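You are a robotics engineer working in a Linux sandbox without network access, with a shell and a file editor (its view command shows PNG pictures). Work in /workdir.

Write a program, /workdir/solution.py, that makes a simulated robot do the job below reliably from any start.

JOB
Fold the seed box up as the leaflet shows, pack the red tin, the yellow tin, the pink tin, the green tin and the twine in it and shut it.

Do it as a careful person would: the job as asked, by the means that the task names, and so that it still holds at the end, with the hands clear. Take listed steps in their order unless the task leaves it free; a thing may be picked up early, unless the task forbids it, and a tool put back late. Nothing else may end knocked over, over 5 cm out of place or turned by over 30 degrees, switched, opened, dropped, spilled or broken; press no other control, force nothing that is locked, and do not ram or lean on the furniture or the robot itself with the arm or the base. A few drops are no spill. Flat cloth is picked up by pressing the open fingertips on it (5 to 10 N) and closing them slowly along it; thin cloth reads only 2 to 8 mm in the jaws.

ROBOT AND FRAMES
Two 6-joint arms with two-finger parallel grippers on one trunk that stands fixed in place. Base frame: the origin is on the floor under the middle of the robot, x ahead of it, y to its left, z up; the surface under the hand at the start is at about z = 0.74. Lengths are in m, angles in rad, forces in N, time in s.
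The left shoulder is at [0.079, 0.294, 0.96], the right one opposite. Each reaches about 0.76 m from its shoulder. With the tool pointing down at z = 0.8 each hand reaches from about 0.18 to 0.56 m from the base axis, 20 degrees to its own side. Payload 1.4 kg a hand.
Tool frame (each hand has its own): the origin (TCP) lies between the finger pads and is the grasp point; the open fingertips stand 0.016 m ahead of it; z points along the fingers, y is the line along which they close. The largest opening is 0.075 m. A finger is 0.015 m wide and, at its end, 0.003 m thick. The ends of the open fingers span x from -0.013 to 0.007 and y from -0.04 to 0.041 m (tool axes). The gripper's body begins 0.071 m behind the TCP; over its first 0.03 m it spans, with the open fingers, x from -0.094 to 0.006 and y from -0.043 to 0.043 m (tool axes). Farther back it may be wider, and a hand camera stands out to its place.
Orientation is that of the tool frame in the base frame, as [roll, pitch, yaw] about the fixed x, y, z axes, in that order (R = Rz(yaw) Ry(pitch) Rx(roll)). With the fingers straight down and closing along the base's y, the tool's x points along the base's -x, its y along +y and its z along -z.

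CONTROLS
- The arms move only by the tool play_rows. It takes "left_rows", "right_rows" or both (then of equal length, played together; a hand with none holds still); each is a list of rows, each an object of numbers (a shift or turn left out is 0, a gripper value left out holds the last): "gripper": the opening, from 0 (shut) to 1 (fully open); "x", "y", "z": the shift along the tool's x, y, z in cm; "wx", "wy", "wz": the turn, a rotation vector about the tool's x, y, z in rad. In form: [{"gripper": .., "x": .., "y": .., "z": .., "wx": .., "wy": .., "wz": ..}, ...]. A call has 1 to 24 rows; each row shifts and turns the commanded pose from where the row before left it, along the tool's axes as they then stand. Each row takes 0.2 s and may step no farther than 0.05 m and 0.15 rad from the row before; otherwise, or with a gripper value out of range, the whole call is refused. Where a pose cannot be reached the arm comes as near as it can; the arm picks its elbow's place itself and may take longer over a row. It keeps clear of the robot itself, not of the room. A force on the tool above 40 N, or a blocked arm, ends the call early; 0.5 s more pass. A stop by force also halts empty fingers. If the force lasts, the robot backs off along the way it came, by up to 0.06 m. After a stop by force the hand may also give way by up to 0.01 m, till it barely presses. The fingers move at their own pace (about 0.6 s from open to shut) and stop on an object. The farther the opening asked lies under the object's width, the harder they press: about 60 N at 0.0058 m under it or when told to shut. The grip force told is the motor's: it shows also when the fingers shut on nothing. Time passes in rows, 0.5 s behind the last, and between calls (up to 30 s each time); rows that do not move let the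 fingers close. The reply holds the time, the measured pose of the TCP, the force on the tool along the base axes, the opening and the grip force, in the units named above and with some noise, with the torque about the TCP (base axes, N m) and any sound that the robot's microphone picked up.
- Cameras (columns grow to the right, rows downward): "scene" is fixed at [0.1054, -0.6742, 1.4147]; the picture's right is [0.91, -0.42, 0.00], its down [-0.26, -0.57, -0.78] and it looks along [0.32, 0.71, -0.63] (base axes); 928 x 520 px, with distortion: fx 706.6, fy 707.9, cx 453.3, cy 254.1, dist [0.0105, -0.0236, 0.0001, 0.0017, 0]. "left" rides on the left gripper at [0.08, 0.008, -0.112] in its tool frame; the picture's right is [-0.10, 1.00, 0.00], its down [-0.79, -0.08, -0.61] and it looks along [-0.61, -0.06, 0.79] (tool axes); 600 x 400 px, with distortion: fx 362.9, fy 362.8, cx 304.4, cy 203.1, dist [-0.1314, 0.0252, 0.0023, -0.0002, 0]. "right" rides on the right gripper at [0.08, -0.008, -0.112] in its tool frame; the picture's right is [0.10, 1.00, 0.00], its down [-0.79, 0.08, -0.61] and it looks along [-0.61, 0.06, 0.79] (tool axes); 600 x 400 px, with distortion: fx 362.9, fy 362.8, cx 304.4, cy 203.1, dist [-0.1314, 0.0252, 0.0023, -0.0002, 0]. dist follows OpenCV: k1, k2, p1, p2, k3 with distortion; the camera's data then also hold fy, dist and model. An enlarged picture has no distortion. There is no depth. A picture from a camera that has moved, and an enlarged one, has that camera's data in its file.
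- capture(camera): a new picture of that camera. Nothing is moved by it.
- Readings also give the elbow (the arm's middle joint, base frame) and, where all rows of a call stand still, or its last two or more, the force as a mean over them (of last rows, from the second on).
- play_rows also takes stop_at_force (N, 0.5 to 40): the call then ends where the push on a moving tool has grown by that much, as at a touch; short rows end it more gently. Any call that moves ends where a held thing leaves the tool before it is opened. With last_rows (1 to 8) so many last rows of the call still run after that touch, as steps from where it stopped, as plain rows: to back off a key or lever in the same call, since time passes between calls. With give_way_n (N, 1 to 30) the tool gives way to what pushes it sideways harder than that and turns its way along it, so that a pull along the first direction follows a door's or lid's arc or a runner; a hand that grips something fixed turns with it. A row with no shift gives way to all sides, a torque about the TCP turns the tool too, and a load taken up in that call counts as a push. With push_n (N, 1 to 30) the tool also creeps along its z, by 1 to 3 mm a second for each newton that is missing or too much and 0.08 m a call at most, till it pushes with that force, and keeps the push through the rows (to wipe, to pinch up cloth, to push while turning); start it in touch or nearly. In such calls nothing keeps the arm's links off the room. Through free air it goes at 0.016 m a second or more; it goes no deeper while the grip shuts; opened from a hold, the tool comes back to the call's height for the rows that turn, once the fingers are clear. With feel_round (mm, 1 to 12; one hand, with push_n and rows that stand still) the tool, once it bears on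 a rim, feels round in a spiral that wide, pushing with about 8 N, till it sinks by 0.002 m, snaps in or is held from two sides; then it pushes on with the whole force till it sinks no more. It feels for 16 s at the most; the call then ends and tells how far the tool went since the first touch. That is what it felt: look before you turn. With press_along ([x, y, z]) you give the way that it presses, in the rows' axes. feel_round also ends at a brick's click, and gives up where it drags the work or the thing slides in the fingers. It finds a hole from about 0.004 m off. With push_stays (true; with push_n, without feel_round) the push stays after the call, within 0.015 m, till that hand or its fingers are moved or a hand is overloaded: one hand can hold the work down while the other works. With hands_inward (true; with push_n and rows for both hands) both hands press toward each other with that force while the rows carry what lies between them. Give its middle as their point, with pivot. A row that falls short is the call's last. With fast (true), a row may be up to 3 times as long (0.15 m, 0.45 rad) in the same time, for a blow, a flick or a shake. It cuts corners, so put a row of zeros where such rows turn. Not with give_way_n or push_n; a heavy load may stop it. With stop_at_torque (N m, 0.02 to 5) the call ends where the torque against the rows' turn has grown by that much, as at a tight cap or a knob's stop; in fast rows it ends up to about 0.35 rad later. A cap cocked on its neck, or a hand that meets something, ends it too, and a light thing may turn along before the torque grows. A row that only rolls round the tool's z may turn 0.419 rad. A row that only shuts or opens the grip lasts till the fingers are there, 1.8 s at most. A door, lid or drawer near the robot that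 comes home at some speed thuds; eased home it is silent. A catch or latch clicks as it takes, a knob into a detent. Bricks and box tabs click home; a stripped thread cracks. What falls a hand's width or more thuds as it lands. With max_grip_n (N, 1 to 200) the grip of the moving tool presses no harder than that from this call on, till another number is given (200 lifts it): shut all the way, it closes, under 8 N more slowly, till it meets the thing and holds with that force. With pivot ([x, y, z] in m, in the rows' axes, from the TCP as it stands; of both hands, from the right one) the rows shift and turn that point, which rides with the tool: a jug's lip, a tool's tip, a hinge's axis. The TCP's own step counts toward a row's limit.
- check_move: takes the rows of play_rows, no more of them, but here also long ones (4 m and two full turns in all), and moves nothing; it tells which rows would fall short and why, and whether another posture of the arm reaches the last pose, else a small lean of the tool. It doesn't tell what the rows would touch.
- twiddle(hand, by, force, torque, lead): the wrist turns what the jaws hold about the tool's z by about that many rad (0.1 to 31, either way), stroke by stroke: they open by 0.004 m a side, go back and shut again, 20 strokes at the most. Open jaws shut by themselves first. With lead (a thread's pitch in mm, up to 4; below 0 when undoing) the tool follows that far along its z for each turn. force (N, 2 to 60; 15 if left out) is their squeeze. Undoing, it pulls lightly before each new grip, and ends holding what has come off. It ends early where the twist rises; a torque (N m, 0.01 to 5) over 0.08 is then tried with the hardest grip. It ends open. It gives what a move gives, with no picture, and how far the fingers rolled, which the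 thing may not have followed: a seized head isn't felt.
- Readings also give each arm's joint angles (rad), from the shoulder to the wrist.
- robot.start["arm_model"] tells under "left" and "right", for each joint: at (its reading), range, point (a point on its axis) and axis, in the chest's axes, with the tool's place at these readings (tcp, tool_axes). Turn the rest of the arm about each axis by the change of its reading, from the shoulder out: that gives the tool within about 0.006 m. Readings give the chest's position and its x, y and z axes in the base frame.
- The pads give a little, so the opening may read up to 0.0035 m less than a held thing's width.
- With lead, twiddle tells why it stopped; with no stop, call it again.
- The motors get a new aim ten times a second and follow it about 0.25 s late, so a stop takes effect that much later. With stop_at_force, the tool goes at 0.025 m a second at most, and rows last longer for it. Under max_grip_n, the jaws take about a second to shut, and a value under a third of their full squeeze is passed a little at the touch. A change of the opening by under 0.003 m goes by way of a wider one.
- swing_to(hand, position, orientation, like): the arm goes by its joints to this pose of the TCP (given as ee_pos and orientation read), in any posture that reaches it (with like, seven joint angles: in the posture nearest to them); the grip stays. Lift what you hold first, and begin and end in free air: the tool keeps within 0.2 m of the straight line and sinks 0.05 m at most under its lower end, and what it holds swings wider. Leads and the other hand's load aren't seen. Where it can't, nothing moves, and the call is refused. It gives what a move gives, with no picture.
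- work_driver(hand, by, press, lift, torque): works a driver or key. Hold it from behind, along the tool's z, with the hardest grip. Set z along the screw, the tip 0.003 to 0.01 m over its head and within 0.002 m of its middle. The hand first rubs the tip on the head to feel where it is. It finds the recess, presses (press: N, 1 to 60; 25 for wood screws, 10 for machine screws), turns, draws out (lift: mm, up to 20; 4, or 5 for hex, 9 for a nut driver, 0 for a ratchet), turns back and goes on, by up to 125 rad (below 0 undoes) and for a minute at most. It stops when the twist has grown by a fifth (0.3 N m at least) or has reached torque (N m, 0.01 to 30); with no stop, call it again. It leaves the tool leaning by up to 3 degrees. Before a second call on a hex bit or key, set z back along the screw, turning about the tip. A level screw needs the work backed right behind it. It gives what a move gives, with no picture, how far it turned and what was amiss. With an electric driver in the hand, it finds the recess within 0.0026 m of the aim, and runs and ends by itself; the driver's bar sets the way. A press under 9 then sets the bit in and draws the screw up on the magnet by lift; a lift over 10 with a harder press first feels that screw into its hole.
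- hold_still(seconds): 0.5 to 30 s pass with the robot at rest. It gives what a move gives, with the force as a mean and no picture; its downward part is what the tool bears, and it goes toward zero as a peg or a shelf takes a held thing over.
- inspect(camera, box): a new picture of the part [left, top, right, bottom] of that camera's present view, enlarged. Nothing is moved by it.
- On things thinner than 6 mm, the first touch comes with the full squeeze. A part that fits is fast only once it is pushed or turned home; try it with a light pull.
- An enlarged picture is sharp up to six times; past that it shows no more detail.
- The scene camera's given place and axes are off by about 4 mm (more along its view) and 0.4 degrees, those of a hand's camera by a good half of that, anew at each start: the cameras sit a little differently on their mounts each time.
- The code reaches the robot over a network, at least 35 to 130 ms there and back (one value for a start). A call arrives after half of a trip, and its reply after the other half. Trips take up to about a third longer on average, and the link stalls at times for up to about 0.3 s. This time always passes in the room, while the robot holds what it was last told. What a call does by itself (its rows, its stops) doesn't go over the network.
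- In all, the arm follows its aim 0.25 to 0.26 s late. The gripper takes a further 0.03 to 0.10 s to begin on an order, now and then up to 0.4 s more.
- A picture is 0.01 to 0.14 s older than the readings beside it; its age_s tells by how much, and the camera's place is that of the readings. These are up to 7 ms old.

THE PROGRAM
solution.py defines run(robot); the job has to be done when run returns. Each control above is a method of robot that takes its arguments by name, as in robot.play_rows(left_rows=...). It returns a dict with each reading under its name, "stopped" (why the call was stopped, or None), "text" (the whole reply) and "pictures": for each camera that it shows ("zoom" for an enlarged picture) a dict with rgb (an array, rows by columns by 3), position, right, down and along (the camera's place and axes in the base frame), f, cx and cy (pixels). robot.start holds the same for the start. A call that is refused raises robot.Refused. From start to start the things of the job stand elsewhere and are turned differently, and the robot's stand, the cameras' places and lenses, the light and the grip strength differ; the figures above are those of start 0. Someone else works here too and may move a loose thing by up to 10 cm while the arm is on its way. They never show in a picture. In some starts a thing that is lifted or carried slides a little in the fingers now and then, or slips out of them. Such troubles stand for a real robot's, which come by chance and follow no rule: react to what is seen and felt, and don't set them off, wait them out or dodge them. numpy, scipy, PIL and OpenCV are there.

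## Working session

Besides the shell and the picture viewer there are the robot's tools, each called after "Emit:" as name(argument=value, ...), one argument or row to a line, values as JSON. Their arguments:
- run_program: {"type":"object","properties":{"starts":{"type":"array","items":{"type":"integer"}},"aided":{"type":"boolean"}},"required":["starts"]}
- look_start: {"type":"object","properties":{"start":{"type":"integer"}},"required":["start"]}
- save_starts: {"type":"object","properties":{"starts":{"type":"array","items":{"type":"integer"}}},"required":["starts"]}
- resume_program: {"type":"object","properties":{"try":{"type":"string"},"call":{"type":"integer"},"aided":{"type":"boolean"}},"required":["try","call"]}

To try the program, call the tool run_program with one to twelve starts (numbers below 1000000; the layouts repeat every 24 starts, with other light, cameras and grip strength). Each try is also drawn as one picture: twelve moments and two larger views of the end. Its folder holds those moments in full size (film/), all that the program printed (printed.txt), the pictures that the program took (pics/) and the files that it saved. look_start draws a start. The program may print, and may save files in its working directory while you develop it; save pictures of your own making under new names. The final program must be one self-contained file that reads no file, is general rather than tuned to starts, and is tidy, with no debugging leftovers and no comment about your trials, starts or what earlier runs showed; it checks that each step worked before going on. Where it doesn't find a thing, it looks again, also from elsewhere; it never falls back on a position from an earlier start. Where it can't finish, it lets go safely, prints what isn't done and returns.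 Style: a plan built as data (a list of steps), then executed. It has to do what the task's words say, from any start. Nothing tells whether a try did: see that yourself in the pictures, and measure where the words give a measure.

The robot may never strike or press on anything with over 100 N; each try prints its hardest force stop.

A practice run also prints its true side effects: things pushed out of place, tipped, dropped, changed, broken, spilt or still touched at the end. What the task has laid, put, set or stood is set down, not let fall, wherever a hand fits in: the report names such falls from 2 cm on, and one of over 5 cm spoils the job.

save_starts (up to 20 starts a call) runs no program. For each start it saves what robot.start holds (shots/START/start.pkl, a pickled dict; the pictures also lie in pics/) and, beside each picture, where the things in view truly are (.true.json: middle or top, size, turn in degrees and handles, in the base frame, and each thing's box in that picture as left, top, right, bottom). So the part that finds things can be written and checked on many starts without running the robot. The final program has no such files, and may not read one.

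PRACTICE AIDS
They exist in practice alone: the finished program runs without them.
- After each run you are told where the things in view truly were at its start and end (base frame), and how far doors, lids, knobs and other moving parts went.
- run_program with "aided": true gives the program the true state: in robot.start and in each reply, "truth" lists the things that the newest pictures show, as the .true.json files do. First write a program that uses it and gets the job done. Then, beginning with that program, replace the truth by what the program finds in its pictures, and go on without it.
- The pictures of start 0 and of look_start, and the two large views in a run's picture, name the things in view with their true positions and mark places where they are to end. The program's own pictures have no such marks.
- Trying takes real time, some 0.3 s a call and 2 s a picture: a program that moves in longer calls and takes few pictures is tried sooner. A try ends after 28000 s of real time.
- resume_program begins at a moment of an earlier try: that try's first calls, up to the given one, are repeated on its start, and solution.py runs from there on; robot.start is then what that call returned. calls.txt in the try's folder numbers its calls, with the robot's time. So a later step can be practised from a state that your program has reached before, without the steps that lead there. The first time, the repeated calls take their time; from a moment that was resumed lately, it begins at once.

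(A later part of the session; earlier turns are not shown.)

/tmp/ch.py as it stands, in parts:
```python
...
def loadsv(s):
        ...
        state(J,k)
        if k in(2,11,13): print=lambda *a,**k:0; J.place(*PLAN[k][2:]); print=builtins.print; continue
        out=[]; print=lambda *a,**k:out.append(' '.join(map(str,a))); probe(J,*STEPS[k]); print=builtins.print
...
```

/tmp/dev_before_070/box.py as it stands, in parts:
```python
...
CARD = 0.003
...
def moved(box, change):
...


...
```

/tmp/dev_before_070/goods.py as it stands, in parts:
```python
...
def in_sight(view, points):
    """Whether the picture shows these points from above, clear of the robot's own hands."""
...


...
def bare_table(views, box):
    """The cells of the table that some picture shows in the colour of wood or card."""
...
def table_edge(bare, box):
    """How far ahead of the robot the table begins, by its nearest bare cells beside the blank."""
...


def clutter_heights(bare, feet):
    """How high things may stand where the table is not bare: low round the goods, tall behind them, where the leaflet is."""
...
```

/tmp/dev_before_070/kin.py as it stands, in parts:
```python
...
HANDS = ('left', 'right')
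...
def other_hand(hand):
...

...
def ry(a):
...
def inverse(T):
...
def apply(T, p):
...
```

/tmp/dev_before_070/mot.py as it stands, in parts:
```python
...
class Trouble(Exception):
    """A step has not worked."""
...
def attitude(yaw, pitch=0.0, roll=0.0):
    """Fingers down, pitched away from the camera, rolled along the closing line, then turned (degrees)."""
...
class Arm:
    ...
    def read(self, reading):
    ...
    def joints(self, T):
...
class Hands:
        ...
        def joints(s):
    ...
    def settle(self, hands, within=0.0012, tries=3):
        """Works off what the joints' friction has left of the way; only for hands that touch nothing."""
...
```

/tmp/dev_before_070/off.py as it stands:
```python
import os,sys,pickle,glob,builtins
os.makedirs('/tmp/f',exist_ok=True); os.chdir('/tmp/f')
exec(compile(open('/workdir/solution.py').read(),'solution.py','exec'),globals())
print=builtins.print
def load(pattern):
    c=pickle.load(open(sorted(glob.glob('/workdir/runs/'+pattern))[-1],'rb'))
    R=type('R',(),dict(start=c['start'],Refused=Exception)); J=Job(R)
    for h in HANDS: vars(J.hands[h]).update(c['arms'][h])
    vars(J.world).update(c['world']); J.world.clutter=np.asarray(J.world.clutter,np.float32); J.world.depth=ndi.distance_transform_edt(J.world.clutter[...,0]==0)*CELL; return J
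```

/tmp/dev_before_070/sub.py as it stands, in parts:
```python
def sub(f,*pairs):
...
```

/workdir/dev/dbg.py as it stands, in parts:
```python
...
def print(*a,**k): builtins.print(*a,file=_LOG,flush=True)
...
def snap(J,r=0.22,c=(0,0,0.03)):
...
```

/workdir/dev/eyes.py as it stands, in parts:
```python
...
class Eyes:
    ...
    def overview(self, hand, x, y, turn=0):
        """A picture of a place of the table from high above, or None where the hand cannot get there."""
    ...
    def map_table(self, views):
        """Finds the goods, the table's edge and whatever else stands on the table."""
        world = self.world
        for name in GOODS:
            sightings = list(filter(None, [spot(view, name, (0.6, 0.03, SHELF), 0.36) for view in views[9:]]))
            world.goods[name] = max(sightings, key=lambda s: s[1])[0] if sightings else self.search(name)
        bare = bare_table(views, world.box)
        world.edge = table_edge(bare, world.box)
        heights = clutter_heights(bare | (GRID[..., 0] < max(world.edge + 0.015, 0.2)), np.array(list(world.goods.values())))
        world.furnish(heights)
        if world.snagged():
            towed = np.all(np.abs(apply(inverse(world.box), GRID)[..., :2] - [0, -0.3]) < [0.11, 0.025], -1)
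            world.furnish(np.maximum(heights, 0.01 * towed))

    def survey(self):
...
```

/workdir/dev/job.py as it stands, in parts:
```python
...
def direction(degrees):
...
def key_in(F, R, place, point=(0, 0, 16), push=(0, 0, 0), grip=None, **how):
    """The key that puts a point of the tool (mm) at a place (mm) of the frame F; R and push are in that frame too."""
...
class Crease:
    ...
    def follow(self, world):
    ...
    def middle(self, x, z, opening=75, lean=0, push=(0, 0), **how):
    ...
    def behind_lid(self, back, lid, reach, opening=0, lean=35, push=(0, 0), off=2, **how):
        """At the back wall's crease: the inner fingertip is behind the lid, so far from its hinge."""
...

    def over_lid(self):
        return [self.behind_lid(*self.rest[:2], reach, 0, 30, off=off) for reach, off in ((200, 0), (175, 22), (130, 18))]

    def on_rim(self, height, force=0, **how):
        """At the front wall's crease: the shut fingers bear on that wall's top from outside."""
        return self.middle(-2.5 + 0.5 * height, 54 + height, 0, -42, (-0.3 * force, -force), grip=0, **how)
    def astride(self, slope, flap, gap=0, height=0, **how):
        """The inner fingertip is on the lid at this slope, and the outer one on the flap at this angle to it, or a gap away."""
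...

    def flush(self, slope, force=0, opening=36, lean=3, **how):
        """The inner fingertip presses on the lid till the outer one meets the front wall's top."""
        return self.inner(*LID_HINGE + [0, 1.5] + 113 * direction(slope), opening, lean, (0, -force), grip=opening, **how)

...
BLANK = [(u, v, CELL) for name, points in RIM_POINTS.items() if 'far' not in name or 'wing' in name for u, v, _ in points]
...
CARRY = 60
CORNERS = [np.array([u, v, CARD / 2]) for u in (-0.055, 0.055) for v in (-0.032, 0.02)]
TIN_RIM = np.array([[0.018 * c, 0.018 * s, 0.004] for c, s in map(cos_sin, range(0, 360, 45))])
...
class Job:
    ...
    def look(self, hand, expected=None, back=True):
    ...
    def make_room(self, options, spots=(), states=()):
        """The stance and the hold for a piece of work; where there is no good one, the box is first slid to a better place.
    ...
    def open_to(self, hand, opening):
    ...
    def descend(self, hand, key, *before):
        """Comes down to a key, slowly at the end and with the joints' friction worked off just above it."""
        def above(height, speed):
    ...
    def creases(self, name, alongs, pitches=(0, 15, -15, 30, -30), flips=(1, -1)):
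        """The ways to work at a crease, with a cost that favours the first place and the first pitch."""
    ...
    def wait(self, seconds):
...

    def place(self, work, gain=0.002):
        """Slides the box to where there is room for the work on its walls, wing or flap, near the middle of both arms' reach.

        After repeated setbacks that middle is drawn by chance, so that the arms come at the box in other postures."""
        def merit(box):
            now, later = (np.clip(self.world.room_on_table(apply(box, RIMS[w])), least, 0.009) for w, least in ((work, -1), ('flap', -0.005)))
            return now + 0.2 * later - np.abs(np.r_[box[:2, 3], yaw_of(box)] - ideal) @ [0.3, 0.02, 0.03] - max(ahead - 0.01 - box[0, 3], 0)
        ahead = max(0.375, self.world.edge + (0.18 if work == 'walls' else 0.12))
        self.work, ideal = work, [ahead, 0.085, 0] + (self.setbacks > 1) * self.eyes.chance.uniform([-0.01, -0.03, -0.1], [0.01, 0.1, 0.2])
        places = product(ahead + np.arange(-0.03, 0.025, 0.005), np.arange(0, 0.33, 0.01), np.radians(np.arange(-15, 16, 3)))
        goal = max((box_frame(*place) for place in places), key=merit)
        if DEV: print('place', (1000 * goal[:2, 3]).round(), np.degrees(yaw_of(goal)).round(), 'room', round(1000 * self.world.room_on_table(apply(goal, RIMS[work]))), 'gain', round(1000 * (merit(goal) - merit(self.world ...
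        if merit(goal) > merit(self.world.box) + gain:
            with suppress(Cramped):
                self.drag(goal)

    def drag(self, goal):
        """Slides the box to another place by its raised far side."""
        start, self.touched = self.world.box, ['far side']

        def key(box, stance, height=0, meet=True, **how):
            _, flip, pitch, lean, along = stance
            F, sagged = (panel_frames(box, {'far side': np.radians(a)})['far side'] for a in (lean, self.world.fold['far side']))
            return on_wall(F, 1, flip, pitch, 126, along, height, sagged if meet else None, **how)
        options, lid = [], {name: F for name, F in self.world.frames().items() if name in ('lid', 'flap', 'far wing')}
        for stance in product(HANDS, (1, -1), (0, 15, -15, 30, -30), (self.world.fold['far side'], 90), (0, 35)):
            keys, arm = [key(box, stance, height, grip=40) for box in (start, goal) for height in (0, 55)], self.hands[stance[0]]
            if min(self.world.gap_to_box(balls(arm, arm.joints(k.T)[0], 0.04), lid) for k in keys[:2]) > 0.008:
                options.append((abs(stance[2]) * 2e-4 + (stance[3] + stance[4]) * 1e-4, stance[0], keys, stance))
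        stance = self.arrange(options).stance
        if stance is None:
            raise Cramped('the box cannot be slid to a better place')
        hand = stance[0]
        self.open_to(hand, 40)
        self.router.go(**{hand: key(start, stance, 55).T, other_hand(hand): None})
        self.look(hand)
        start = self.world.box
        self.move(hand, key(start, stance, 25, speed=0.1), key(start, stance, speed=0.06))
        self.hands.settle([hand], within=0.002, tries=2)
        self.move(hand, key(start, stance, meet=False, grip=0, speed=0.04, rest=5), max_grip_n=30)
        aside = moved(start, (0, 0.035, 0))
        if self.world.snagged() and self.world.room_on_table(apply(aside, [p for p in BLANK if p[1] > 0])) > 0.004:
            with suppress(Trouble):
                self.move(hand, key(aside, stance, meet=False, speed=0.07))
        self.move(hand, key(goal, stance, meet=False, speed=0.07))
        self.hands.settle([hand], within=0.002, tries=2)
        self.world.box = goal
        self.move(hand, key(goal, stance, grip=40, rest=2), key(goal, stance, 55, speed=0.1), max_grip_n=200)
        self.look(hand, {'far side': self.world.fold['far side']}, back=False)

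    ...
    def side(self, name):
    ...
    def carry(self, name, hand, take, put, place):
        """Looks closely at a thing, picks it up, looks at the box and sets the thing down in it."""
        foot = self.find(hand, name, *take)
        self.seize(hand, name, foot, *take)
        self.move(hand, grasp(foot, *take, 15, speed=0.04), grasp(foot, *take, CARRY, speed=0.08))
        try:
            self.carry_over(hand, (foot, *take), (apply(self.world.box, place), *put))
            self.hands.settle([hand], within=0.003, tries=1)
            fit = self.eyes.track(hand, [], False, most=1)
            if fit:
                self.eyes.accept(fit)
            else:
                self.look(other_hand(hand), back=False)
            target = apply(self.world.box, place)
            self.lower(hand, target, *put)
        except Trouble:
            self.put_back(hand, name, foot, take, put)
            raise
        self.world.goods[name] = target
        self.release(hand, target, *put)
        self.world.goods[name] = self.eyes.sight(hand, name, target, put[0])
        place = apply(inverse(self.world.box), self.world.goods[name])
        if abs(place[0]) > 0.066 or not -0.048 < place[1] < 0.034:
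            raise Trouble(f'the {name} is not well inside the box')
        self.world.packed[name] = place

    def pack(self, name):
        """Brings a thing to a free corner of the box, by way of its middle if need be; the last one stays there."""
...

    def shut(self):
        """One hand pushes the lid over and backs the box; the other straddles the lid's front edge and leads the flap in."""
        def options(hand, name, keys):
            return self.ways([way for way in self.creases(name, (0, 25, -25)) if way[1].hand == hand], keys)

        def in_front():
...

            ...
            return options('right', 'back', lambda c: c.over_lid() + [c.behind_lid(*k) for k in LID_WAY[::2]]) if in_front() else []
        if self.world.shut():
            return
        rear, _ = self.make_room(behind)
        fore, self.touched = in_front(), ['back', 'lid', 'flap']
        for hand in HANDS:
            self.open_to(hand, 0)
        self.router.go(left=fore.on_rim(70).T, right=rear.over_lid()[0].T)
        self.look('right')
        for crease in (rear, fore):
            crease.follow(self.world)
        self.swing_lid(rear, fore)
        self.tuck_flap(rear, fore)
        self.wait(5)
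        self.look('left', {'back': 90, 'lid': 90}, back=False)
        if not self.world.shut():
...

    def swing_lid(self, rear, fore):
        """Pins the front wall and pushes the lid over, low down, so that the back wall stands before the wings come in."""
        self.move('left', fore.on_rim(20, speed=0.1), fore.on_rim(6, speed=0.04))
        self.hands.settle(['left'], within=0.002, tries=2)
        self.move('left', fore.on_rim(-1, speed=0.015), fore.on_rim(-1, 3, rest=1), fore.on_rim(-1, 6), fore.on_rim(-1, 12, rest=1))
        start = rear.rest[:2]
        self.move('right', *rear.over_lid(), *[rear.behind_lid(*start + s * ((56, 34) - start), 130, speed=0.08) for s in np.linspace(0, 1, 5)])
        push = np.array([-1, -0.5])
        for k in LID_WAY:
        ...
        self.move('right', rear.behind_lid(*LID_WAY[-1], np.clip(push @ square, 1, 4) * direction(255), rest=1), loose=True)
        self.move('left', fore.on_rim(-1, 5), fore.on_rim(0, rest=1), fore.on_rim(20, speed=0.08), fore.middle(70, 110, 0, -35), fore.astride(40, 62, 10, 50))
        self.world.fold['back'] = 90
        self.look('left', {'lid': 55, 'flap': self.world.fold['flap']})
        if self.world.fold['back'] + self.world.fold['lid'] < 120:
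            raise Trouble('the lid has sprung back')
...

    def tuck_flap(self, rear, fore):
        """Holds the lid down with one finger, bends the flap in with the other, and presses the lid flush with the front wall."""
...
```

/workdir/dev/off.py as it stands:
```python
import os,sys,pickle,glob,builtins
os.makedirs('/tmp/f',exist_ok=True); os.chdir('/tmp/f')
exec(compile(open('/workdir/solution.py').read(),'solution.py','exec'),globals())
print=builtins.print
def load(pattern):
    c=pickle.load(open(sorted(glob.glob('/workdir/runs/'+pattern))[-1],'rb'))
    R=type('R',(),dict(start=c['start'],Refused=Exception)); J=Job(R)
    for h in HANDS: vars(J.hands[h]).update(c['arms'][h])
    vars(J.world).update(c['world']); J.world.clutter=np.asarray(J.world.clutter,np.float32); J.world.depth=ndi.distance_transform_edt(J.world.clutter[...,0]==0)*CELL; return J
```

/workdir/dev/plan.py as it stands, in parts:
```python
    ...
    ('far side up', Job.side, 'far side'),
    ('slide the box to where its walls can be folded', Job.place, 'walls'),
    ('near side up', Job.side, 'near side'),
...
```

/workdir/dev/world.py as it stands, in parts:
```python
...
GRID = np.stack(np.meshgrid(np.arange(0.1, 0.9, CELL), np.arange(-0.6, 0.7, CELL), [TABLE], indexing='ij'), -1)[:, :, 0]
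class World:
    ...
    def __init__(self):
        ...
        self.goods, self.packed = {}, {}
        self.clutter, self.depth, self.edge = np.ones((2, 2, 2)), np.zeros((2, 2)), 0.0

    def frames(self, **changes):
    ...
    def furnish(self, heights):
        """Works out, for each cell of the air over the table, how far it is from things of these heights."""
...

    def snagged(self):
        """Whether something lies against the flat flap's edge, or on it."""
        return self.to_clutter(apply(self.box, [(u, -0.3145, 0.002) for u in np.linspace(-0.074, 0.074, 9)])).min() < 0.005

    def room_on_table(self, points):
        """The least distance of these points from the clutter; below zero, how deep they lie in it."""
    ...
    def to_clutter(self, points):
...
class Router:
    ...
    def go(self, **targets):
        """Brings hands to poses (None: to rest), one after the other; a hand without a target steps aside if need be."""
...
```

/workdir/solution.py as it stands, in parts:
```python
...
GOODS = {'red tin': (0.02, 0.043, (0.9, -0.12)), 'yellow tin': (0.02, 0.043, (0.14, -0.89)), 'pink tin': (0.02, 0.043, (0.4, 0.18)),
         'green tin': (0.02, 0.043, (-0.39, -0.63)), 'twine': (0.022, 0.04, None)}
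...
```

View /tmp/crop.png

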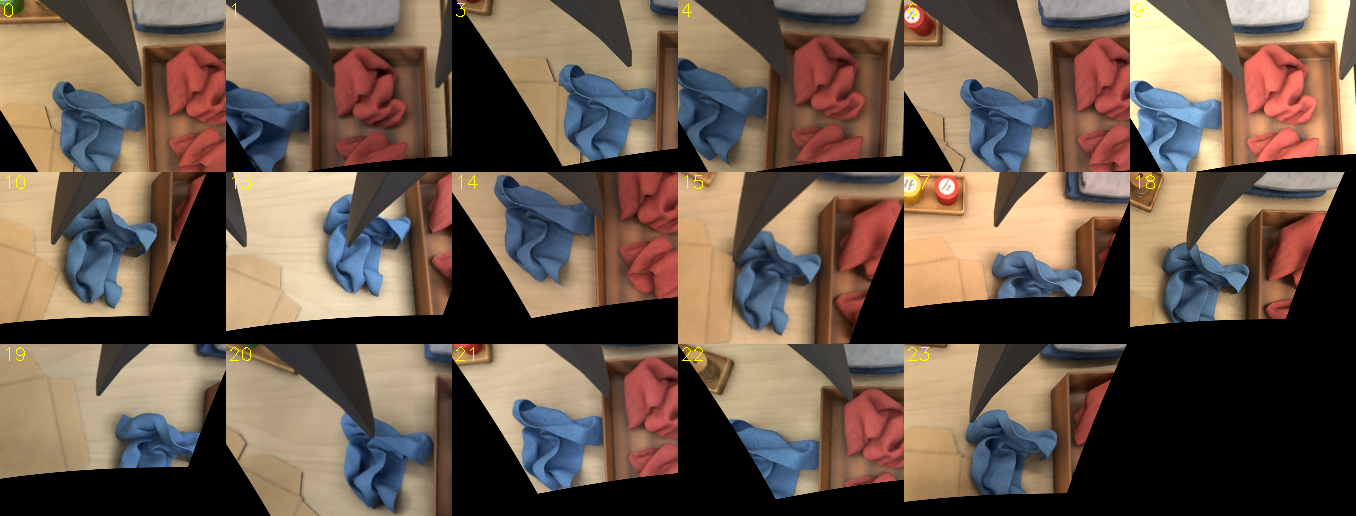

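```bash
cd /workdir/dev; cp -r /workdir/dev /tmp/dev_before_073; cat sub.py; cat > /tmp/e1.py <<'E'
exec(open('/workdir/dev/sub.py').read())
sub('world.py','''    def snagged(self):
        """Whether something lies against the flat flap's edge, or on it."""
        return self.to_clutter(apply(self.box, [(u, -0.3145, 0.002) for u in np.linspace(-0.074, 0.074, 9)])).min() < 0.005
''','''    def snags(self):
        """The places (mm) along the flat flap's edge where something lies against it, or on it."""
        return [u for u in range(-75, 76, 5) if self.to_clutter(apply(self.box, [(u / 1000, -0.3145, 0.002)]))[0] < 0.004]
''')
sub('eyes.py','''        bare = bare_table(views, world.box)
        world.edge = table_edge(bare, world.box)
        heights = clutter_heights(bare | (GRID[..., 0] < max(world.edge + 0.015, 0.2)), np.array(list(world.goods.values())))
        world.furnish(heights)
        if world.snagged():
            towed = np.all(np.abs(apply(inverse(world.box), GRID)[..., :2] - [0, -0.3]) < [0.11, 0.025], -1)
            world.furnish(np.maximum(heights, 0.01 * towed))
''','''        world.bare = bare_table(views, world.box)
        world.edge = table_edge(world.bare, world.box)
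        self.map_clutter()

    def map_clutter(self):
        world = self.world
        world.furnish(clutter_heights(world.bare | (GRID[..., 0] < max(world.edge + 0.015, 0.2)), np.array(list(world.goods.values()))))

    def map_flap_end(self):
        """Looks at the table round the flat flap, and adds what now lies there to the map."""
        box = self.world.box
        view = self.overview('right', *apply(box, [0, -0.31, 0])[:2])
        if view:
            near = np.all(np.abs(apply(inverse(box), GRID)[..., :2] - [0, -0.34]) < [0.12, 0.06], -1)
            self.world.bare &= bare_table([view], box) | ~(near & ndi.binary_erosion(in_sight(view, GRID), iterations=4))
            self.map_clutter()
''')
sub('world.py','''        self.clutter, self.depth, self.edge = np.ones((2, 2, 2)), np.zeros((2, 2)), 0.0
''','''        self.bare, self.edge = np.ones(GRID.shape[:2], bool), 0.0
        self.clutter, self.depth = np.ones((2, 2, 2)), np.zeros((2, 2))
''')
sub('goods.py','''    for hand in HANDS:
        own = [view for view in views if view.posture[0] == hand]
        logs''','''    for hand in {view.posture[0] for view in views}:
        own = [view for view in views if view.posture[0] == hand]
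        logs''')
sub('job.py','''    def place(self, work, gain=0.002):''','''    def free_flap(self):
        """Where a cloth lies on the flap, the right hand holds it to the table while the left one draws the box out from under it."""
        def key(R, height, force=0, **how):
            return key_in(box, R, (np.mean(snags), -327, height), push=(0, 0, -force), **how)
        box, snags, arm = self.world.box, self.world.snags(), self.hands['right']
        goals = [goal for way in (0.07, 0.05, 0.035) for goal in [moved(box, (0, way, 0))]
                 if self.world.room_on_table(apply(goal, [p for p in BLANK if p[1] > 0])) > 0.004]
        if not snags or not goals or self.setbacks > 2:
            return
        turns = [ry(np.radians(lean)) @ attitude(turn) for turn in (-90, -80, 90, 80) for lean in (0, -6, 6)]
        R = max(turns, key=lambda R: min(0.05, *(arm.joints(key(R, height).T)[1] for height in (0, 130))))
        self.open_to('right', np.clip(0.55 * np.ptp(snags), 25, 60))
        self.router.go(left=None, right=key(R, 130).T)
        self.descend('right', key(R, 4), key(R, 50))
        self.move('right', key(R, 2, 4, rest=1), key(R, 2, 8, rest=1))
        self.drag(goals[0], ['left'])
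        self.move('right', key(R, 2, 3), key(R, 4, rest=1), key(R, 40, speed=0.04), key(R, 130, speed=0.1))
        self.open_to('right', 75)
        self.eyes.map_flap_end()
        if DEV: print('snags', snags, self.world.snags()); snap(self, 0.16, (0, -0.33, 0))
        if self.world.snags():
            raise Trouble('something still lies on the flap')

    def place(self, work, gain=0.002):''',
'''    def drag(self, goal):
        """Slides the box to another place by its raised far side."""''','''    def drag(self, goal, hands=HANDS):
        """Slides the box to another place by its raised far side, with one of these hands."""''',
'''        for stance in product(HANDS, (1, -1), (0, 15, -15, 30, -30), (self.world.fold['far side'], 90), (0, 35)):''',
'''        for stance in product(hands, (1, -1), (0, 15, -15, 30, -30), (self.world.fold['far side'], 90), (0, 35)):''',
'''        self.router.go(**{hand: key(start, stance, 55).T, other_hand(hand): None})''',
'''        self.router.go(**{hand: key(start, stance, 55).T}, **{idle: None for idle in hands if idle != hand})''',
'''        aside = moved(start, (0, 0.035, 0))
        if self.world.snagged() and self.world.room_on_table(apply(aside, [p for p in BLANK if p[1] > 0])) > 0.004:
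            with suppress(Trouble):
                self.move(hand, key(aside, stance, meet=False, speed=0.07))
''','',
'for u in (-0.055, 0.055) for v in (-0.032, 0.02)]','for u in (-0.047, 0.047) for v in (-0.033, 0.021)]',
'''        if abs(place[0]) > 0.066 or''','''        if abs(place[0]) > 0.061 or''',
'''    def over_lid(self):
        return [''','''    def over_lid(self):
        """The way over the lid's edge and down behind it; a lid that leans over the box is come at from above."""
        if self.rest[:2].sum() > 98:
            return [self.behind_lid(54, 28, reach, 0, 35) for reach in (190, 130)]
        return [''',
'''        if self.world.shut():
            return
        rear, _ = self.make_room(behind)
        fore, self.touched = in_front(), ['back', 'lid', 'flap']
        for hand in HANDS:
            self.open_to(hand, 0)
        self.router.go(left=fore.on_rim(70).T, right=rear.over_lid()[0].T)
        self.look('right')
        for crease in (rear, fore):
            crease.follow(self.world)
        self.swing_lid(rear, fore)
        self.tuck_flap(rear, fore)
        self.wait(5)
''','''        if self.world.shut():
            return
        if self.world.lid_turn() > 165:
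            self.press_lid()
        else:
            rear, _ = self.make_room(behind)
            fore, self.touched = in_front(), ['back', 'lid', 'flap']
            self.swing_lid(rear, fore)
            self.tuck_flap(rear, fore)
        self.wait(5)
''',
'''        self.move('left', fore.on_rim(20, speed=0.1), fore.on_rim(6, speed=0.04))
        self.hands.settle(['left'], within=0.002, tries=2)
        self.move('left', fore.on_rim(-1, speed=0.015), fore.on_rim(-1, 3, rest=1), fore.on_rim(-1, 6), fore.on_rim(-1, 12, rest=1))
        start = rear.rest[:2]
        self.move('right', *rear.over_lid(), *[rear.behind_lid(*start + s * ((56, 34) - start), 130, speed=0.08) for s in np.linspace(0, 1, 5)])
''','''        rim_is_free = self.world.lid_turn() < 145
        for hand in HANDS:
            self.open_to(hand, 0)
        self.router.go(left=(fore.on_rim(70) if rim_is_free else fore.middle(70, 110, 0, -35)).T, right=rear.over_lid()[0].T)
        self.look('right')
        for crease in (rear, fore):
            crease.follow(self.world)
        if rim_is_free:
            self.move('left', fore.on_rim(20, speed=0.1), fore.on_rim(6, speed=0.04))
            self.hands.settle(['left'], within=0.002, tries=2)
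            self.move('left', fore.on_rim(-1, speed=0.015), fore.on_rim(-1, 3, rest=1), fore.on_rim(-1, 6), fore.on_rim(-1, 12, rest=1))
        start = rear.rest[:2]
        rising = [rear.behind_lid(*angles, 130, speed=0.08) for angles in np.linspace(start, (56, 34), 5) if start.sum() <= 98]
        self.move('right', *rear.over_lid(), *rising)
''',
'''        self.move('left', fore.on_rim(-1, 5), fore.on_rim(0, rest=1), fore.on_rim(20, speed=0.08), fore.middle(70, 110, 0, -35), fore.astride(40, 62, 10, 50))
''','''        unpinning = [fore.on_rim(-1, 5), fore.on_rim(0, rest=1), fore.on_rim(20, speed=0.08)] if rim_is_free else []
        self.move('left', *unpinning, fore.middle(70, 110, 0, -35), fore.astride(40, 62, 10, 50))
''',
'''        if self.world.fold['back'] + self.world.fold['lid'] < 120:''','''        if self.world.lid_turn() < 120:''',
'''    def swing_lid(self, rear, fore):''','''    def press_lid(self):
        """Presses a lid whose flap is in, but not all the way, flush with the front wall, and rubs it to and fro."""
        slope = 180 - self.world.lid_turn()
        fore, _ = self.make_room(partial(self.ways, self.creases('front', (0, 25, -25)), lambda c: [c.flush(slope + 30), c.flush(0)]))
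        move = partial(self.move, fore.hand, loose=True)
        self.open_to(fore.hand, 36)
        self.router.go(**{fore.hand: fore.flush(slope + 30).T, other_hand(fore.hand): None})
        self.descend(fore.hand, fore.flush(slope))
        move(*[fore.flush(s, force, speed=0.04, rest=2) for s, force in ((slope / 2, 4), (0, 8), (0, 16))])
        move(*[fore.flush(0, 16, sway=sway, rest=2) for sway in (4, -4, 4, -4, 0)])
        self.wait(6)
        move(fore.flush(0, 6), fore.flush(0, rest=1), fore.middle(-22, 125, speed=0.06))

    def swing_lid(self, rear, fore):''',
'''    def flush(self, slope, force=0, opening=36, lean=3, **how):''','''    def flush(self, slope, force=0, opening=36, lean=3, sway=0, **how):''',
'''113 * direction(slope), opening, lean, (0, -force), grip=opening''','''113 * direction(slope), opening, lean, (sway, -force), grip=opening''')
sub('world.py','''    def shut(self):
        return self.fold['back'] + self.fold['lid'] > 175
''','''    def lid_turn(self):
        return self.fold['back'] + self.fold['lid']

    def shut(self):
        return self.lid_turn() > 175
''')
sub('plan.py','''    ('slide the box to where its walls''','''    ('draw the box out from under what lies on its flap', Job.free_flap),
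    ('slide the box to where its walls''')
E
python3 /tmp/e1.py; grep -n "snagged" *.py; cat fin.py; for s in 13 14 15 17 19 20; do tail -5 ../runs/070_start$s/log.txt | cut -c1-150; done
```

```text
def sub(f,*pairs):
    f='/workdir/dev/'+f; s=open(f).read()
    for a,b in zip(pairs[::2],pairs[1::2]):
        assert a in s,(f,a); s=s.replace(a,b)
    open(f,'w').write(s)
def swap(f,start,end,new):
    f='/workdir/dev/'+f; s=open(f).read(); i=s.index(start); j=len(s) if end is None else s.index(end,i+1)
    open(f,'w').write(s[:i]+new+s[j:])
resurvey.py:16:    print(run,[len(o) for o in out],'res',np.median(out[-1]),max(out[-1]),'gauge',(1000*e[:2,3]).round(),np.degrees(yaw_of(e)).round(1),'edge',round(1000*J.world.edge),'true',round(1000*T['hand towel']['centre'][0]-195),'goods',round(1000*ge),'snag',J.world.snagged(),'cpu',round(time.process_time()-t),flush=True)
import re,subprocess
parts=[open(f'/workdir/dev/{f}.py').read().strip('\n') for f in 'kin cam box mot world flat track goods eyes job plan main'.split()]
s='\n\n\n'.join(parts)+'\n'
s='\n'.join(l.rstrip() for l in s.split('\n') if not re.match(r'\s*(if DEV:|rep\(|snap\()',l))
assert not re.search(r'DEV|\brep\(|snap\(|truth|pickle',s)
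open('/workdir/solution.py','w').write(s); subprocess.run(['python3','-m','py_compile','/workdir/solution.py']); print(len(s),s.count('\n'))
  view 0  share 0.88 score 58 lead 3 doubt 4.0 {'back': 92, 'lid': 91}
  view 1  share 0.88 score 124 lead 132 doubt 2.2 {'back': 92, 'lid': 90}
look v158 err -1 -4 0 flap:64/86 back:92/88 | 
-- call 1010 t 1762 cpu 11
DONE
  view 0  share 0.90 score 72 lead 25 doubt 3.6 {'back': 93, 'lid': 90}
  view 1  share 0.89 score 126 lead 28 doubt 2.4 {'back': 93, 'lid': 88}
look v115 err 1 -6 1 lid:88/94 back:93/88 flap:66/86 inner:102/92 | 
-- call 741 t 1354 cpu 11
DONE
  view 0  share 0.86 score 60 lead 47 doubt 3.9 {'back': 92, 'lid': 89}
  view 1  share 0.86 score 138 lead 122 doubt 2.3 {'back': 92, 'lid': 89}
look v123 err 3 -4 1 back:92/88 lid:89/94 flap:65/86 | 
-- call 817 t 1347 cpu 10
DONE
  view 0  share 0.77 score 31 lead 9 doubt 4.1 {'back': 92, 'lid': 89}
  view 1  share 0.83 score 93 lead 9 doubt 2.4 {'back': 92, 'lid': 88}
look v112 err 0 -5 -0 back:92/88 NFE:94/90 lid:88/94 top:86/90 flap:67/86 | 
-- call 703 t 1214 cpu 12
DONE
  view 0  share 0.85 score 53 lead 20 doubt 4.1 {'back': 91, 'lid': 92}
  view 1  share 0.90 score 165 lead 31 doubt 2.4 {'back': 88, 'lid': 95}
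look v128 err 1 2 -1 flap:61/85 | NS=90
-- call 846 t 1398 cpu 14
DONE
  view 0  share 0.91 score 84 lead 17 doubt 3.7 {'back': 94, 'lid': 89}
  view 1  share 0.89 score 151 lead 25 doubt 2.0 {'back': 91, 'lid': 90}
look v113 err 1 -2 0 flap:65/86 inner:97/93 | 
-- call 692 t 1178 cpu 10
DONE
```

```bash
cd /workdir/dev; sed -i 's/return self.lid_turn() > 175/return self.lid_turn() > 177/' world.py; sed -i 's/J.place(\*PLAN\[k\]\[2:\])/J.place(*PLAN[k+1][2:])/' /tmp/ch.py; echo 'def run(robot): dev_run(robot,PLAN,4)' > d8.py; ./mk d8; cat > /tmp/pk.py <<'E'
exec(open('/workdir/dev/off.py').read())
import time
for r in sys.argv[1:]:
  for U in (0.047,):
    J=load(r+'/ck_19_*'); J0=load(r+'/ck_15_*'); J.world.goods=dict(J0.world.goods); J.world.packed={}; t=time.process_time()
    CORNERS[:]=[np.array([u, v, CARD / 2]) for u in (-U, U) for v in (-0.033, 0.021)]
    out=[]; print=lambda *a,**k:out.append(' '.join(map(str,a[2:]))); rg=np.random.default_rng(0)
    def carry(name,hand,take,put,place): J.world.packed[name]=place+np.r_[rg.normal(0,0.003,2),0]
    J.carry=carry; J.pulls=[]; J.place=lambda *a:0
    for n in GOODS:
        try: J.pack(n)
        except Trouble as e: out.append('XXX')
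    print=builtins.print; print(r,U,' | '.join(out),round(time.process_time()-t),flush=True)
E
(timeout 280 python3 /tmp/pk.py 070_start13 070_start15 070_start17 070_start14 > /tmp/a.txt 2>&1 &  timeout 280 python3 /tmp/pk.py 070_start19 070_start20 > /tmp/b.txt 2>&1; wait); cat /tmp/a.txt /tmp/b.txt; cat > /tmp/ff.py <<'E'
exec(open('/tmp/ch.py').read().split("\nif __name__=='__main__':\n  for")[0])
for s in (48,51,15):
    J=loadsv(s); arm=J.hands['right']
    print(s,[(t,l,[round(arm.joints(key_in(J.world.box,ry(np.radians(l))@attitude(t),(35,-327,h)).T)[1],2) for h in (0,130)]) for t in (-90,-80,90,80) for l in (0,-6,6)])
E
python3 /tmp/ff.py
```

```text
070_start13 0.047 0.0 None | 0.0 None | XXX | 0.0 None | 0.0 None | XXX | 1.1 right [32. 52.] [51. 52.] [47. 21.] | 5.9 right [32. 52.] [38. 52.] [ 0. -6.] | 8.0 right [53. 20.] [56. 20.] [-47. -33.] | 7.2 right [12. 44.] [89. 44.] [-47.  21.] | 7.3 right [-9. 36.] [51. 36.] [47. 21.] 1
070_start15 0.047 8.0 right [16. 20.] [58. 20.] [-47. -33.] | 8.0 right [21. 20.] [61. 20.] [-47.  21.] | 7.3 right [40. 36.] [53. 36.] [47. 21.] | 7.1 left [-27.  44.] [-70.  44.] [ 47. -33.] | 7.0 left [-21.  44.] [ 6. 44.] [ 0. -6.] 1
070_start17 0.047 8.0 right [15. 20.] [53. 20.] [-47. -33.] | 7.8 right [ 7. 20.] [56. 20.] [-47.  21.] | 7.7 right [28. 20.] [74. 20.] [ 47. -33.] | 7.8 right [34. 28.] [48. 28.] [47. 21.] | 7.8 left [-24.  20.] [-19.  20.] [ 0. -6.] 1
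070_start14 0.047 6.9 right [23. 44.] [105.  44.] [-47.  21.] | 5.4 left [-26.  52.] [-75.  52.] [ 47. -33.] | 5.4 left [-20.  52.] [-97.  52.] [-47. -33.] | 0.0 None | 5.7 left [-14.  52.] [-59.  52.] [ 0. -6.] | 7.4 left [-29.  20.] [-82.  20.] [47. 21.] | 5.7 left [-9. 52.] [ 1. 52.] [ 0. -6.] 1
070_start19 0.047 7.8 right [31. 20.] [66. 20.] [-47. -33.] | 7.8 right [23. 20.] [71. 20.] [-47.  21.] | 7.5 right [13. 28.] [49. 28.] [47. 21.] | 7.7 left [-25.  28.] [-50.  28.] [ 47. -33.] | 7.5 left [-19.  28.] [-7. 28.] [ 0. -6.] 1
070_start20 0.047 7.1 left [-38.  36.] [-103.   36.] [-47. -33.] | 7.2 right [44. 36.] [102.  36.] [-47.  21.] | 7.4 right [55. 28.] [89. 28.] [ 47. -33.] | 7.8 right [ 5. 20.] [63. 20.] [47. 21.] | 7.6 right [13. 20.] [ 5. 20.] [ 0. -6.] 1
48 [(-90, 0, [np.float64(0.27), np.float64(0.28)]), (-90, -6, [np.float64(0.25), np.float64(0.26)]), (-90, 6, [np.float64(0.29), np.float64(0.3)]), (-80, 0, [np.float64(0.45), np.float64(0.46)]), (-80, -6, [np.float64(0.43), np.float64(0.44)]), (-80, 6, [np.float64(0.47), np.float64(0.47)]), (90, 0, [np.float64(0.65), np.float64(0.58)]), (90, -6, [np.float64(0.56), np.float64(0.67)]), (90, 6, [np.float64(0.75), np.float64(0.48)]), (80, 0, [np.float64(0.68), np.float64(0.58)]), (80, -6, [np.float64(0.58), np.float64(0.67)]), (80, 6, [np.float64(0.78), np.float64(0.48)])]
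51 [(-90, 0, [np.float64(0.76), np.float64(0.58)]), (-90, -6, [np.float64(0.68), np.float64(0.7)]), (-90, 6, [np.float64(0.74), np.float64(0.47)]), (-80, 0, [np.float64(0.83), np.float64(0.58)]), (-80, -6, [np.float64(0.71), np.float64(0.69)]), (-80, 6, [np.float64(0.91), np.float64(0.46)]), (90, 0, [np.float64(0.53), np.float64(0.53)]), (90, -6, [np.float64(0.53), np.float64(0.53)]), (90, 6, [np.float64(0.53), np.float64(0.47)]), (80, 0, [np.float64(0.7), np.float64(0.58)]), (80, -6, [np.float64(0.66), np.float64(0.7)]), (80, 6, [np.float64(0.7), np.float64(0.47)])]
15 [(-90, 0, [np.float64(0.28), np.float64(0.28)]), (-90, -6, [np.float64(0.26), np.float64(0.26)]), (-90, 6, [np.float64(0.29), np.float64(0.29)]), (-80, 0, [np.float64(0.45), np.float64(0.45)]), (-80, -6, [np.float64(0.44), np.float64(0.44)]), (-80, 6, [np.float64(0.47), np.float64(0.47)]), (90, 0, [np.float64(0.81), np.float64(0.61)]), (90, -6, [np.float64(0.71), np.float64(0.72)]), (90, 6, [np.float64(0.92), np.float64(0.51)]), (80, 0, [np.float64(0.84), np.float64(0.61)]), (80, -6, [np.float64(0.74), np.float64(0.72)]), (80, 6, [np.float64(0.95), np.float64(0.5)])]
```

```bash
cd /workdir/dev; python3 - <<'E'
exec(open('/workdir/dev/sub.py').read())
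sub('job.py','''        turns = [ry(np.radians(lean)) @ attitude(turn) for turn in (-90, -80, 90, 80) for lean in (0, -6, 6)]
        R = max(turns, key=''','''        R = max(map(attitude, (-90, -75, 90)), key=''')
E
./mk d8
```

```text
(no output)
```

Emit:
run_program(
  starts=[23,72],
  aided=true,
)

```text
start 23: the program ran to its end; ended at 251 s after 151 calls; force stops 0; side effects: none; picture: runs/073_start23/film.png
truly, at the start (base frame, m): seed box middle [0.289, 0.086, 0.742], turned 174.0 degrees; red tin middle [0.623, 0.116, 0.755], turned -37.0 degrees; seed box inside top [0.289, 0.084, 0.743], turned 174.0 degrees; yellow tin middle [0.614, 0.05, 0.755], turned -20.0 degrees; pink tin middle [0.605, -0.015, 0.755], turned -3.0 degrees; green tin middle [0.597, -0.08, 0.755], turned 14.0 degrees; twine middle [0.588, -0.146, 0.756], turned -97.0 degrees; seed box lid middle [0.268, -0.113, 0.742], turned to 0.7 degrees (shut 90.0, open 0.0); seed box left lid wing middle [0.378, -0.128, 0.742], turned to -0.0 degrees (shut 90.0, open 0.0); seed box lid flap middle [0.258, -0.204, 0.744], turned to 0.1 degrees (shut 90.0, open 0.0); seed box back wall middle [0.278, -0.016, 0.742], turned to 0.0 degrees (shut 90.0, open 0.0); hand towel middle [0.34, -0.267, 0.76]; seed box left back ear middle [0.4, -0.029, 0.741], turned to 0.0 degrees (shut 90.0, open 0.0); seed box right lid wing middle [0.157, -0.104, 0.742], turned to -0.0 degrees (shut 90.0, open 0.0); seed box front wall middle [0.3, 0.187, 0.742], turned to -0.0 degrees (shut 90.0, open 0.0); seed box wall top middle [0.304, 0.216, 0.742], turned to 0.0 degrees (shut 90.0, open 0.0)
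truly, at the end (base frame, m): seed box middle [0.371, 0.141, 0.742], turned -174.0 degrees; red tin middle [0.623, 0.116, 0.755], turned -37.0 degrees; seed box inside top [0.372, 0.14, 0.743], turned -174.0 degrees; yellow tin middle [0.614, 0.05, 0.755], turned -20.0 degrees; pink tin middle [0.605, -0.015, 0.755], turned -3.0 degrees; green tin middle [0.597, -0.08, 0.755], turned 14.0 degrees; twine middle [0.588, -0.146, 0.756], turned -97.0 degrees; seed box left side middle [0.471, 0.152, 0.767], turned to 81.3 degrees (shut 90.0, open 0.0); seed box left front ear middle [0.461, 0.254, 0.767], turned to -1.0 degrees (shut 90.0, open 0.0); seed box front wall middle [0.361, 0.243, 0.742], turned to 0.3 degrees (shut 90.0, open 0.0); seed box wall top middle [0.358, 0.272, 0.742], turned to 0.4 degrees (shut 90.0, open 0.0); seed box inner wall middle [0.355, 0.3, 0.742], turned to 0.0 degrees (shut 90.0, open 0.0); seed box left back ear middle [0.482, 0.05, 0.767], turned to -1.0 degrees (shut 90.0, open 0.0); seed box back wall middle [0.382, 0.04, 0.742], turned to -0.0 degrees (shut 90.0, open 0.0); seed box right side middle [0.25, 0.129, 0.742], turned to 0.2 degrees (shut 90.0, open 0.0); seed box right front ear middle [0.24, 0.231, 0.742], turned to 0.9 degrees (shut 90.0, open 0.0)
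truly, parts that move: seed box lid turns from 90 (shut) to 0 (open) degrees: 0.7 at the start, 0.3 to 0.7 on the way, 0.4 at the end; seed box left lid wing turns from 90 (shut) to 0 (open) degrees: -0 at the start, -0 to -0 on the way, -0 at the end; seed box lid flap turns from 90 (shut) to 0 (open) degrees: 0.1 at the start, -0.1 to 0.2 on the way, -0.1 at the end; seed box back wall turns from 90 (shut) to 0 (open) degrees: 0 at the start, -1 to 0.3 on the way, -0 at the end; seed box left back ear turns from 90 (shut) to 0 (open) degrees: 0 at the start, -3.7 to 0 on the way, -1 at the end; seed box right lid wing turns from 90 (shut) to 0 (open) degrees: -0 at the start, -0 to -0 on the way, -0 at the end; seed box front wall turns from 90 (shut) to 0 (open) degrees: -0 at the start, -0.1 to 1.1 on the way, 0.3 at the end; seed box wall top turns from 90 (shut) to 0 (open) degrees: 0 at the start, 0 to 0.4 on the way, 0.4 at the end

start 72: the program ran to its end; ended at 270 s after 166 calls; force stops 0; side effects: none; picture: runs/073_start72/film.png
truly, at the start (base frame, m): seed box middle [0.29, 0.097, 0.741], turned 173.0 degrees; red tin middle [0.596, 0.084, 0.755], turned -31.0 degrees; seed box inside top [0.29, 0.095, 0.743], turned 173.0 degrees; yellow tin middle [0.595, 0.018, 0.755], turned -14.0 degrees; pink tin middle [0.593, -0.048, 0.755], turned 3.0 degrees; green tin middle [0.592, -0.114, 0.755], turned 20.0 degrees; twine middle [0.59, -0.18, 0.756], turned -91.0 degrees; red sock middle [0.264, -0.469, 0.767]; dark wooden tray middle [0.328, -0.465, 0.76], turned -90.0 degrees; red sock middle [0.397, -0.465, 0.765]; seed box front wall middle [0.303, 0.198, 0.741], turned to -0.0 degrees (shut 90.0, open 0.0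); seed box wall top middle [0.307, 0.227, 0.741], turned to 0.0 degrees (shut 90.0, open 0.0); seed box inner wall middle [0.311, 0.255, 0.741], turned to 0.0 degrees (shut 90.0, open 0.0); seed box left front ear middle [0.424, 0.183, 0.741], turned to -0.0 degrees (shut 90.0, open 0.0); seed box left side middle [0.411, 0.081, 0.741], turned to -0.0 degrees (shut 90.0, open 0.0); seed box back wall middle [0.277, -0.004, 0.741], turned to -0.0 degrees (shut 90.0, open 0.0)
truly, at the end (base frame, m): seed box middle [0.37, 0.119, 0.742], turned 180.0 degrees; red tin middle [0.596, 0.084, 0.755], turned -31.0 degrees; seed box inside top [0.37, 0.117, 0.743], turned 180.0 degrees; yellow tin middle [0.595, 0.018, 0.755], turned -14.0 degrees; pink tin middle [0.593, -0.048, 0.755], turned 3.0 degrees; green tin middle [0.592, -0.114, 0.755], turned 20.0 degrees; twine middle [0.59, -0.18, 0.756], turned -91.0 degrees; seed box left side middle [0.471, 0.119, 0.767], turned to 81.6 degrees (shut 90.0, open 0.0); seed box front wall middle [0.37, 0.221, 0.742], turned to 0.2 degrees (shut 90.0, open 0.0); seed box left front ear middle [0.471, 0.222, 0.767], turned to -1.0 degrees (shut 90.0, open 0.0); seed box back wall middle [0.37, 0.017, 0.742], turned to -0.1 degrees (shut 90.0, open 0.0); seed box left back ear middle [0.471, 0.017, 0.767], turned to -1.0 degrees (shut 90.0, open 0.0); seed box wall top middle [0.37, 0.25, 0.742], turned to -0.0 degrees (shut 90.0, open 0.0); seed box right side middle [0.248, 0.119, 0.742], turned to 0.1 degrees (shut 90.0, open 0.0); seed box inner wall middle [0.37, 0.279, 0.742], turned to 0.0 degrees (shut 90.0, open 0.0); seed box right front ear middle [0.248, 0.222, 0.742], turned to 0.3 degrees (shut 90.0, open 0.0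)
truly, parts that move: seed box front wall turns from 90 (shut) to 0 (open) degrees: -0 at the start, -0 to 0.4 on the way, 0.2 at the end; seed box wall top turns from 90 (shut) to 0 (open) degrees: 0 at the start, 0 to 0 on the way, -0 at the end; seed box inner wall turns from 90 (shut) to 0 (open) degrees: 0 at the start, 0 to 0 on the way, 0 at the end; seed box left front ear turns from 90 (shut) to 0 (open) degrees: -0 at the start, -4.5 to -0 on the way, -1 at the end; seed box left side turns from 90 (shut) to 0 (open) degrees: -0 at the start, -0 to 137.8 on the way, 81.6 at the end; seed box back wall turns from 90 (shut) to 0 (open) degrees: -0 at the start, -0.5 to 5.4 on the way, -0.1 at the end; seed box right side turns from 90 (shut) to 0 (open) degrees: -0 at the start, -0 to 0.1 on the way, 0.1 at the end; seed box right front ear turns from 90 (shut) to 0 (open) degrees: -0 at the start, -0 to 0.3 on the way, 0.3 at the end
```

```bash
cd /workdir; F="== 2" N=50 A=1 dev/lg 073 23 72 | grep -v "view"; cat > /tmp/tl.py <<'E'
import sys,glob,pickle,numpy as np
for d in sys.argv[1:]:
    o=[];last=None
    for f in sorted(glob.glob(f'/workdir/runs/{d}/v*.pkl')):
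        v=pickle.load(open(f,'rb')); t=[t for t in v['truth'] if t['name']=='hand towel']
        if t and t[0]['centre']!=last: last=t[0]['centre']; o.append((round(v['time']),last))
    print(d,o)
E
python3 /tmp/tl.py 073_start23 073_start72; python3 - <<'E'
import glob,cv2,numpy as np
o=[]
for s in (23,72):
    fs=sorted(glob.glob(f'/workdir/runs/073_start{s}/pics/*.png'),key=lambda f:int(f.split('/')[-1].split('_')[0]))
    for i,f in enumerate(fs):
        if 'zoom' in f: o+=[cv2.resize(cv2.imread(g),(540,360)) for g in (fs[i-1],f)]
cv2.imwrite('/tmp/crop.png',np.vstack([np.hstack(o[i:i+2]) for i in range(0,len(o),2)]))
E
```

```text
## 23
== 2 draw the box out from under what lies on its flap
[189] R 61 -326 5 e 1 1 1 w24.7/0 n 0 0 -1 | box 284 88 -10
[190] R 60 -327 3 e 0 0 1 w24.7/0 n 0 0 -9 | 
look v31 err 1 3 1 | box 283 88 -10
[197] L 99 0 30 e -2 0 1 w39.9/0 n 0 0 -1 | 
[200] L 101 -1 29 e 1 -1 -0 w2.1/57 n 0 0 0 | box 286 88 -10
[201] L 102 64 30 e 0 -3 0 w2.2/30 n 0 1 0 | box 297 150 -9 tilt 1 front=1
[204] L 108 1 81 e -1 1 -2 w40.2/0 n 0 0 1 | box 296 146 -10
look v33 err 3 -0 0 | 
[210] R 59 -383 130 e 3 2 0 w24.7/0 n 0 -1 1 | 
snags [45, 50, 55, 60, 65, 70, 75] [45, 50, 55, 60, 65, 70, 75]
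TROUBLE [<1889 in free_flap>] something still lies on the flap | 
look v36 err 1 1 0 | 
-- call 137 t 233 cpu 5
== 3 slide the box to where its walls can be folded
place [375. 140.] 6.0 room 9 gain 107.0
look v37 err 2 -1 -0 | 
[239] L 103 2 30 e -1 2 0 w40.2/0 n 0 0 -0 | 
[242] L 96 1 28 e 0 1 -2 w10.5/0 n 0 0 1 | 
[243] L 162 38 29 e -2 -1 -0 w2.2/30 n 0 0 -0 | box 368 142 6 FS=89
[247] L 106 -1 82 e 2 -1 -3 w40.2/0 n 0 0 1 | box 371 141 6 FS=81
look v39 err 3 1 -0 | 
-- call 151 t 251 cpu 3
## 72
== 2 draw the box out from under what lies on its flap
[222] R 52 -327 6 e -1 0 2 w24.9/0 n 0 1 -3 | box 282 94 -3
[223] R 51 -327 4 e -2 0 2 w24.9/0 n 0 1 -10 | 
look v33 err -0 -0 -0 | 
[231] L 102 1 29 e 1 1 -0 w39.4/0 n 0 0 0 | 
[233] L 100 1 28 e 0 1 -2 w2.1/50 n 0 0 1 | box 281 94 -3
[235] L 100 74 28 e -1 0 -1 w2.2/31 n 0 0 0 | box 285 164 -3
[236] L 107 -1 83 e -2 -1 -1 w40.2/0 n 0 0 0 | 
look v35 err -1 0 0 | 
[244] R 54 -394 133 e 1 1 3 w24.9/0 n 0 0 -2 | 
snags [30, 35, 40, 45, 50, 55, 60, 65, 70, 75] []
-- call 154 t 252 cpu 4
== 3 slide the box to where its walls can be folded
place [375. 120.] 0.0 room 10 gain 106.4
look v37 err 2 1 -0 | 
[259] L 100 0 29 e -1 0 -1 w40.2/0 n 0 0 0 | 
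[261] L 95 1 26 e -2 1 -4 w2.1/52 n 0 0 2 | box 284 165 -4 FS=90
[263] L 183 -30 28 e -3 1 -1 w2.2/31 n 0 0 0 | box 369 120 0 tilt 1
[266] L 102 -1 85 e 1 -1 0 w40.6/0 n 0 0 -0 | box 370 119 0 FS=82
look v39 err 3 2 -0 | 
-- call 166 t 270 cpu 3
073_start23 [(12, [0.34, -0.267, 0.76]), (195, [0.335, -0.267, 0.758]), (204, [0.335, -0.262, 0.757])]
073_start72 [(11, [0.34, -0.266, 0.76]), (229, [0.344, -0.266, 0.758]), (236, [0.344, -0.266, 0.757])]
```

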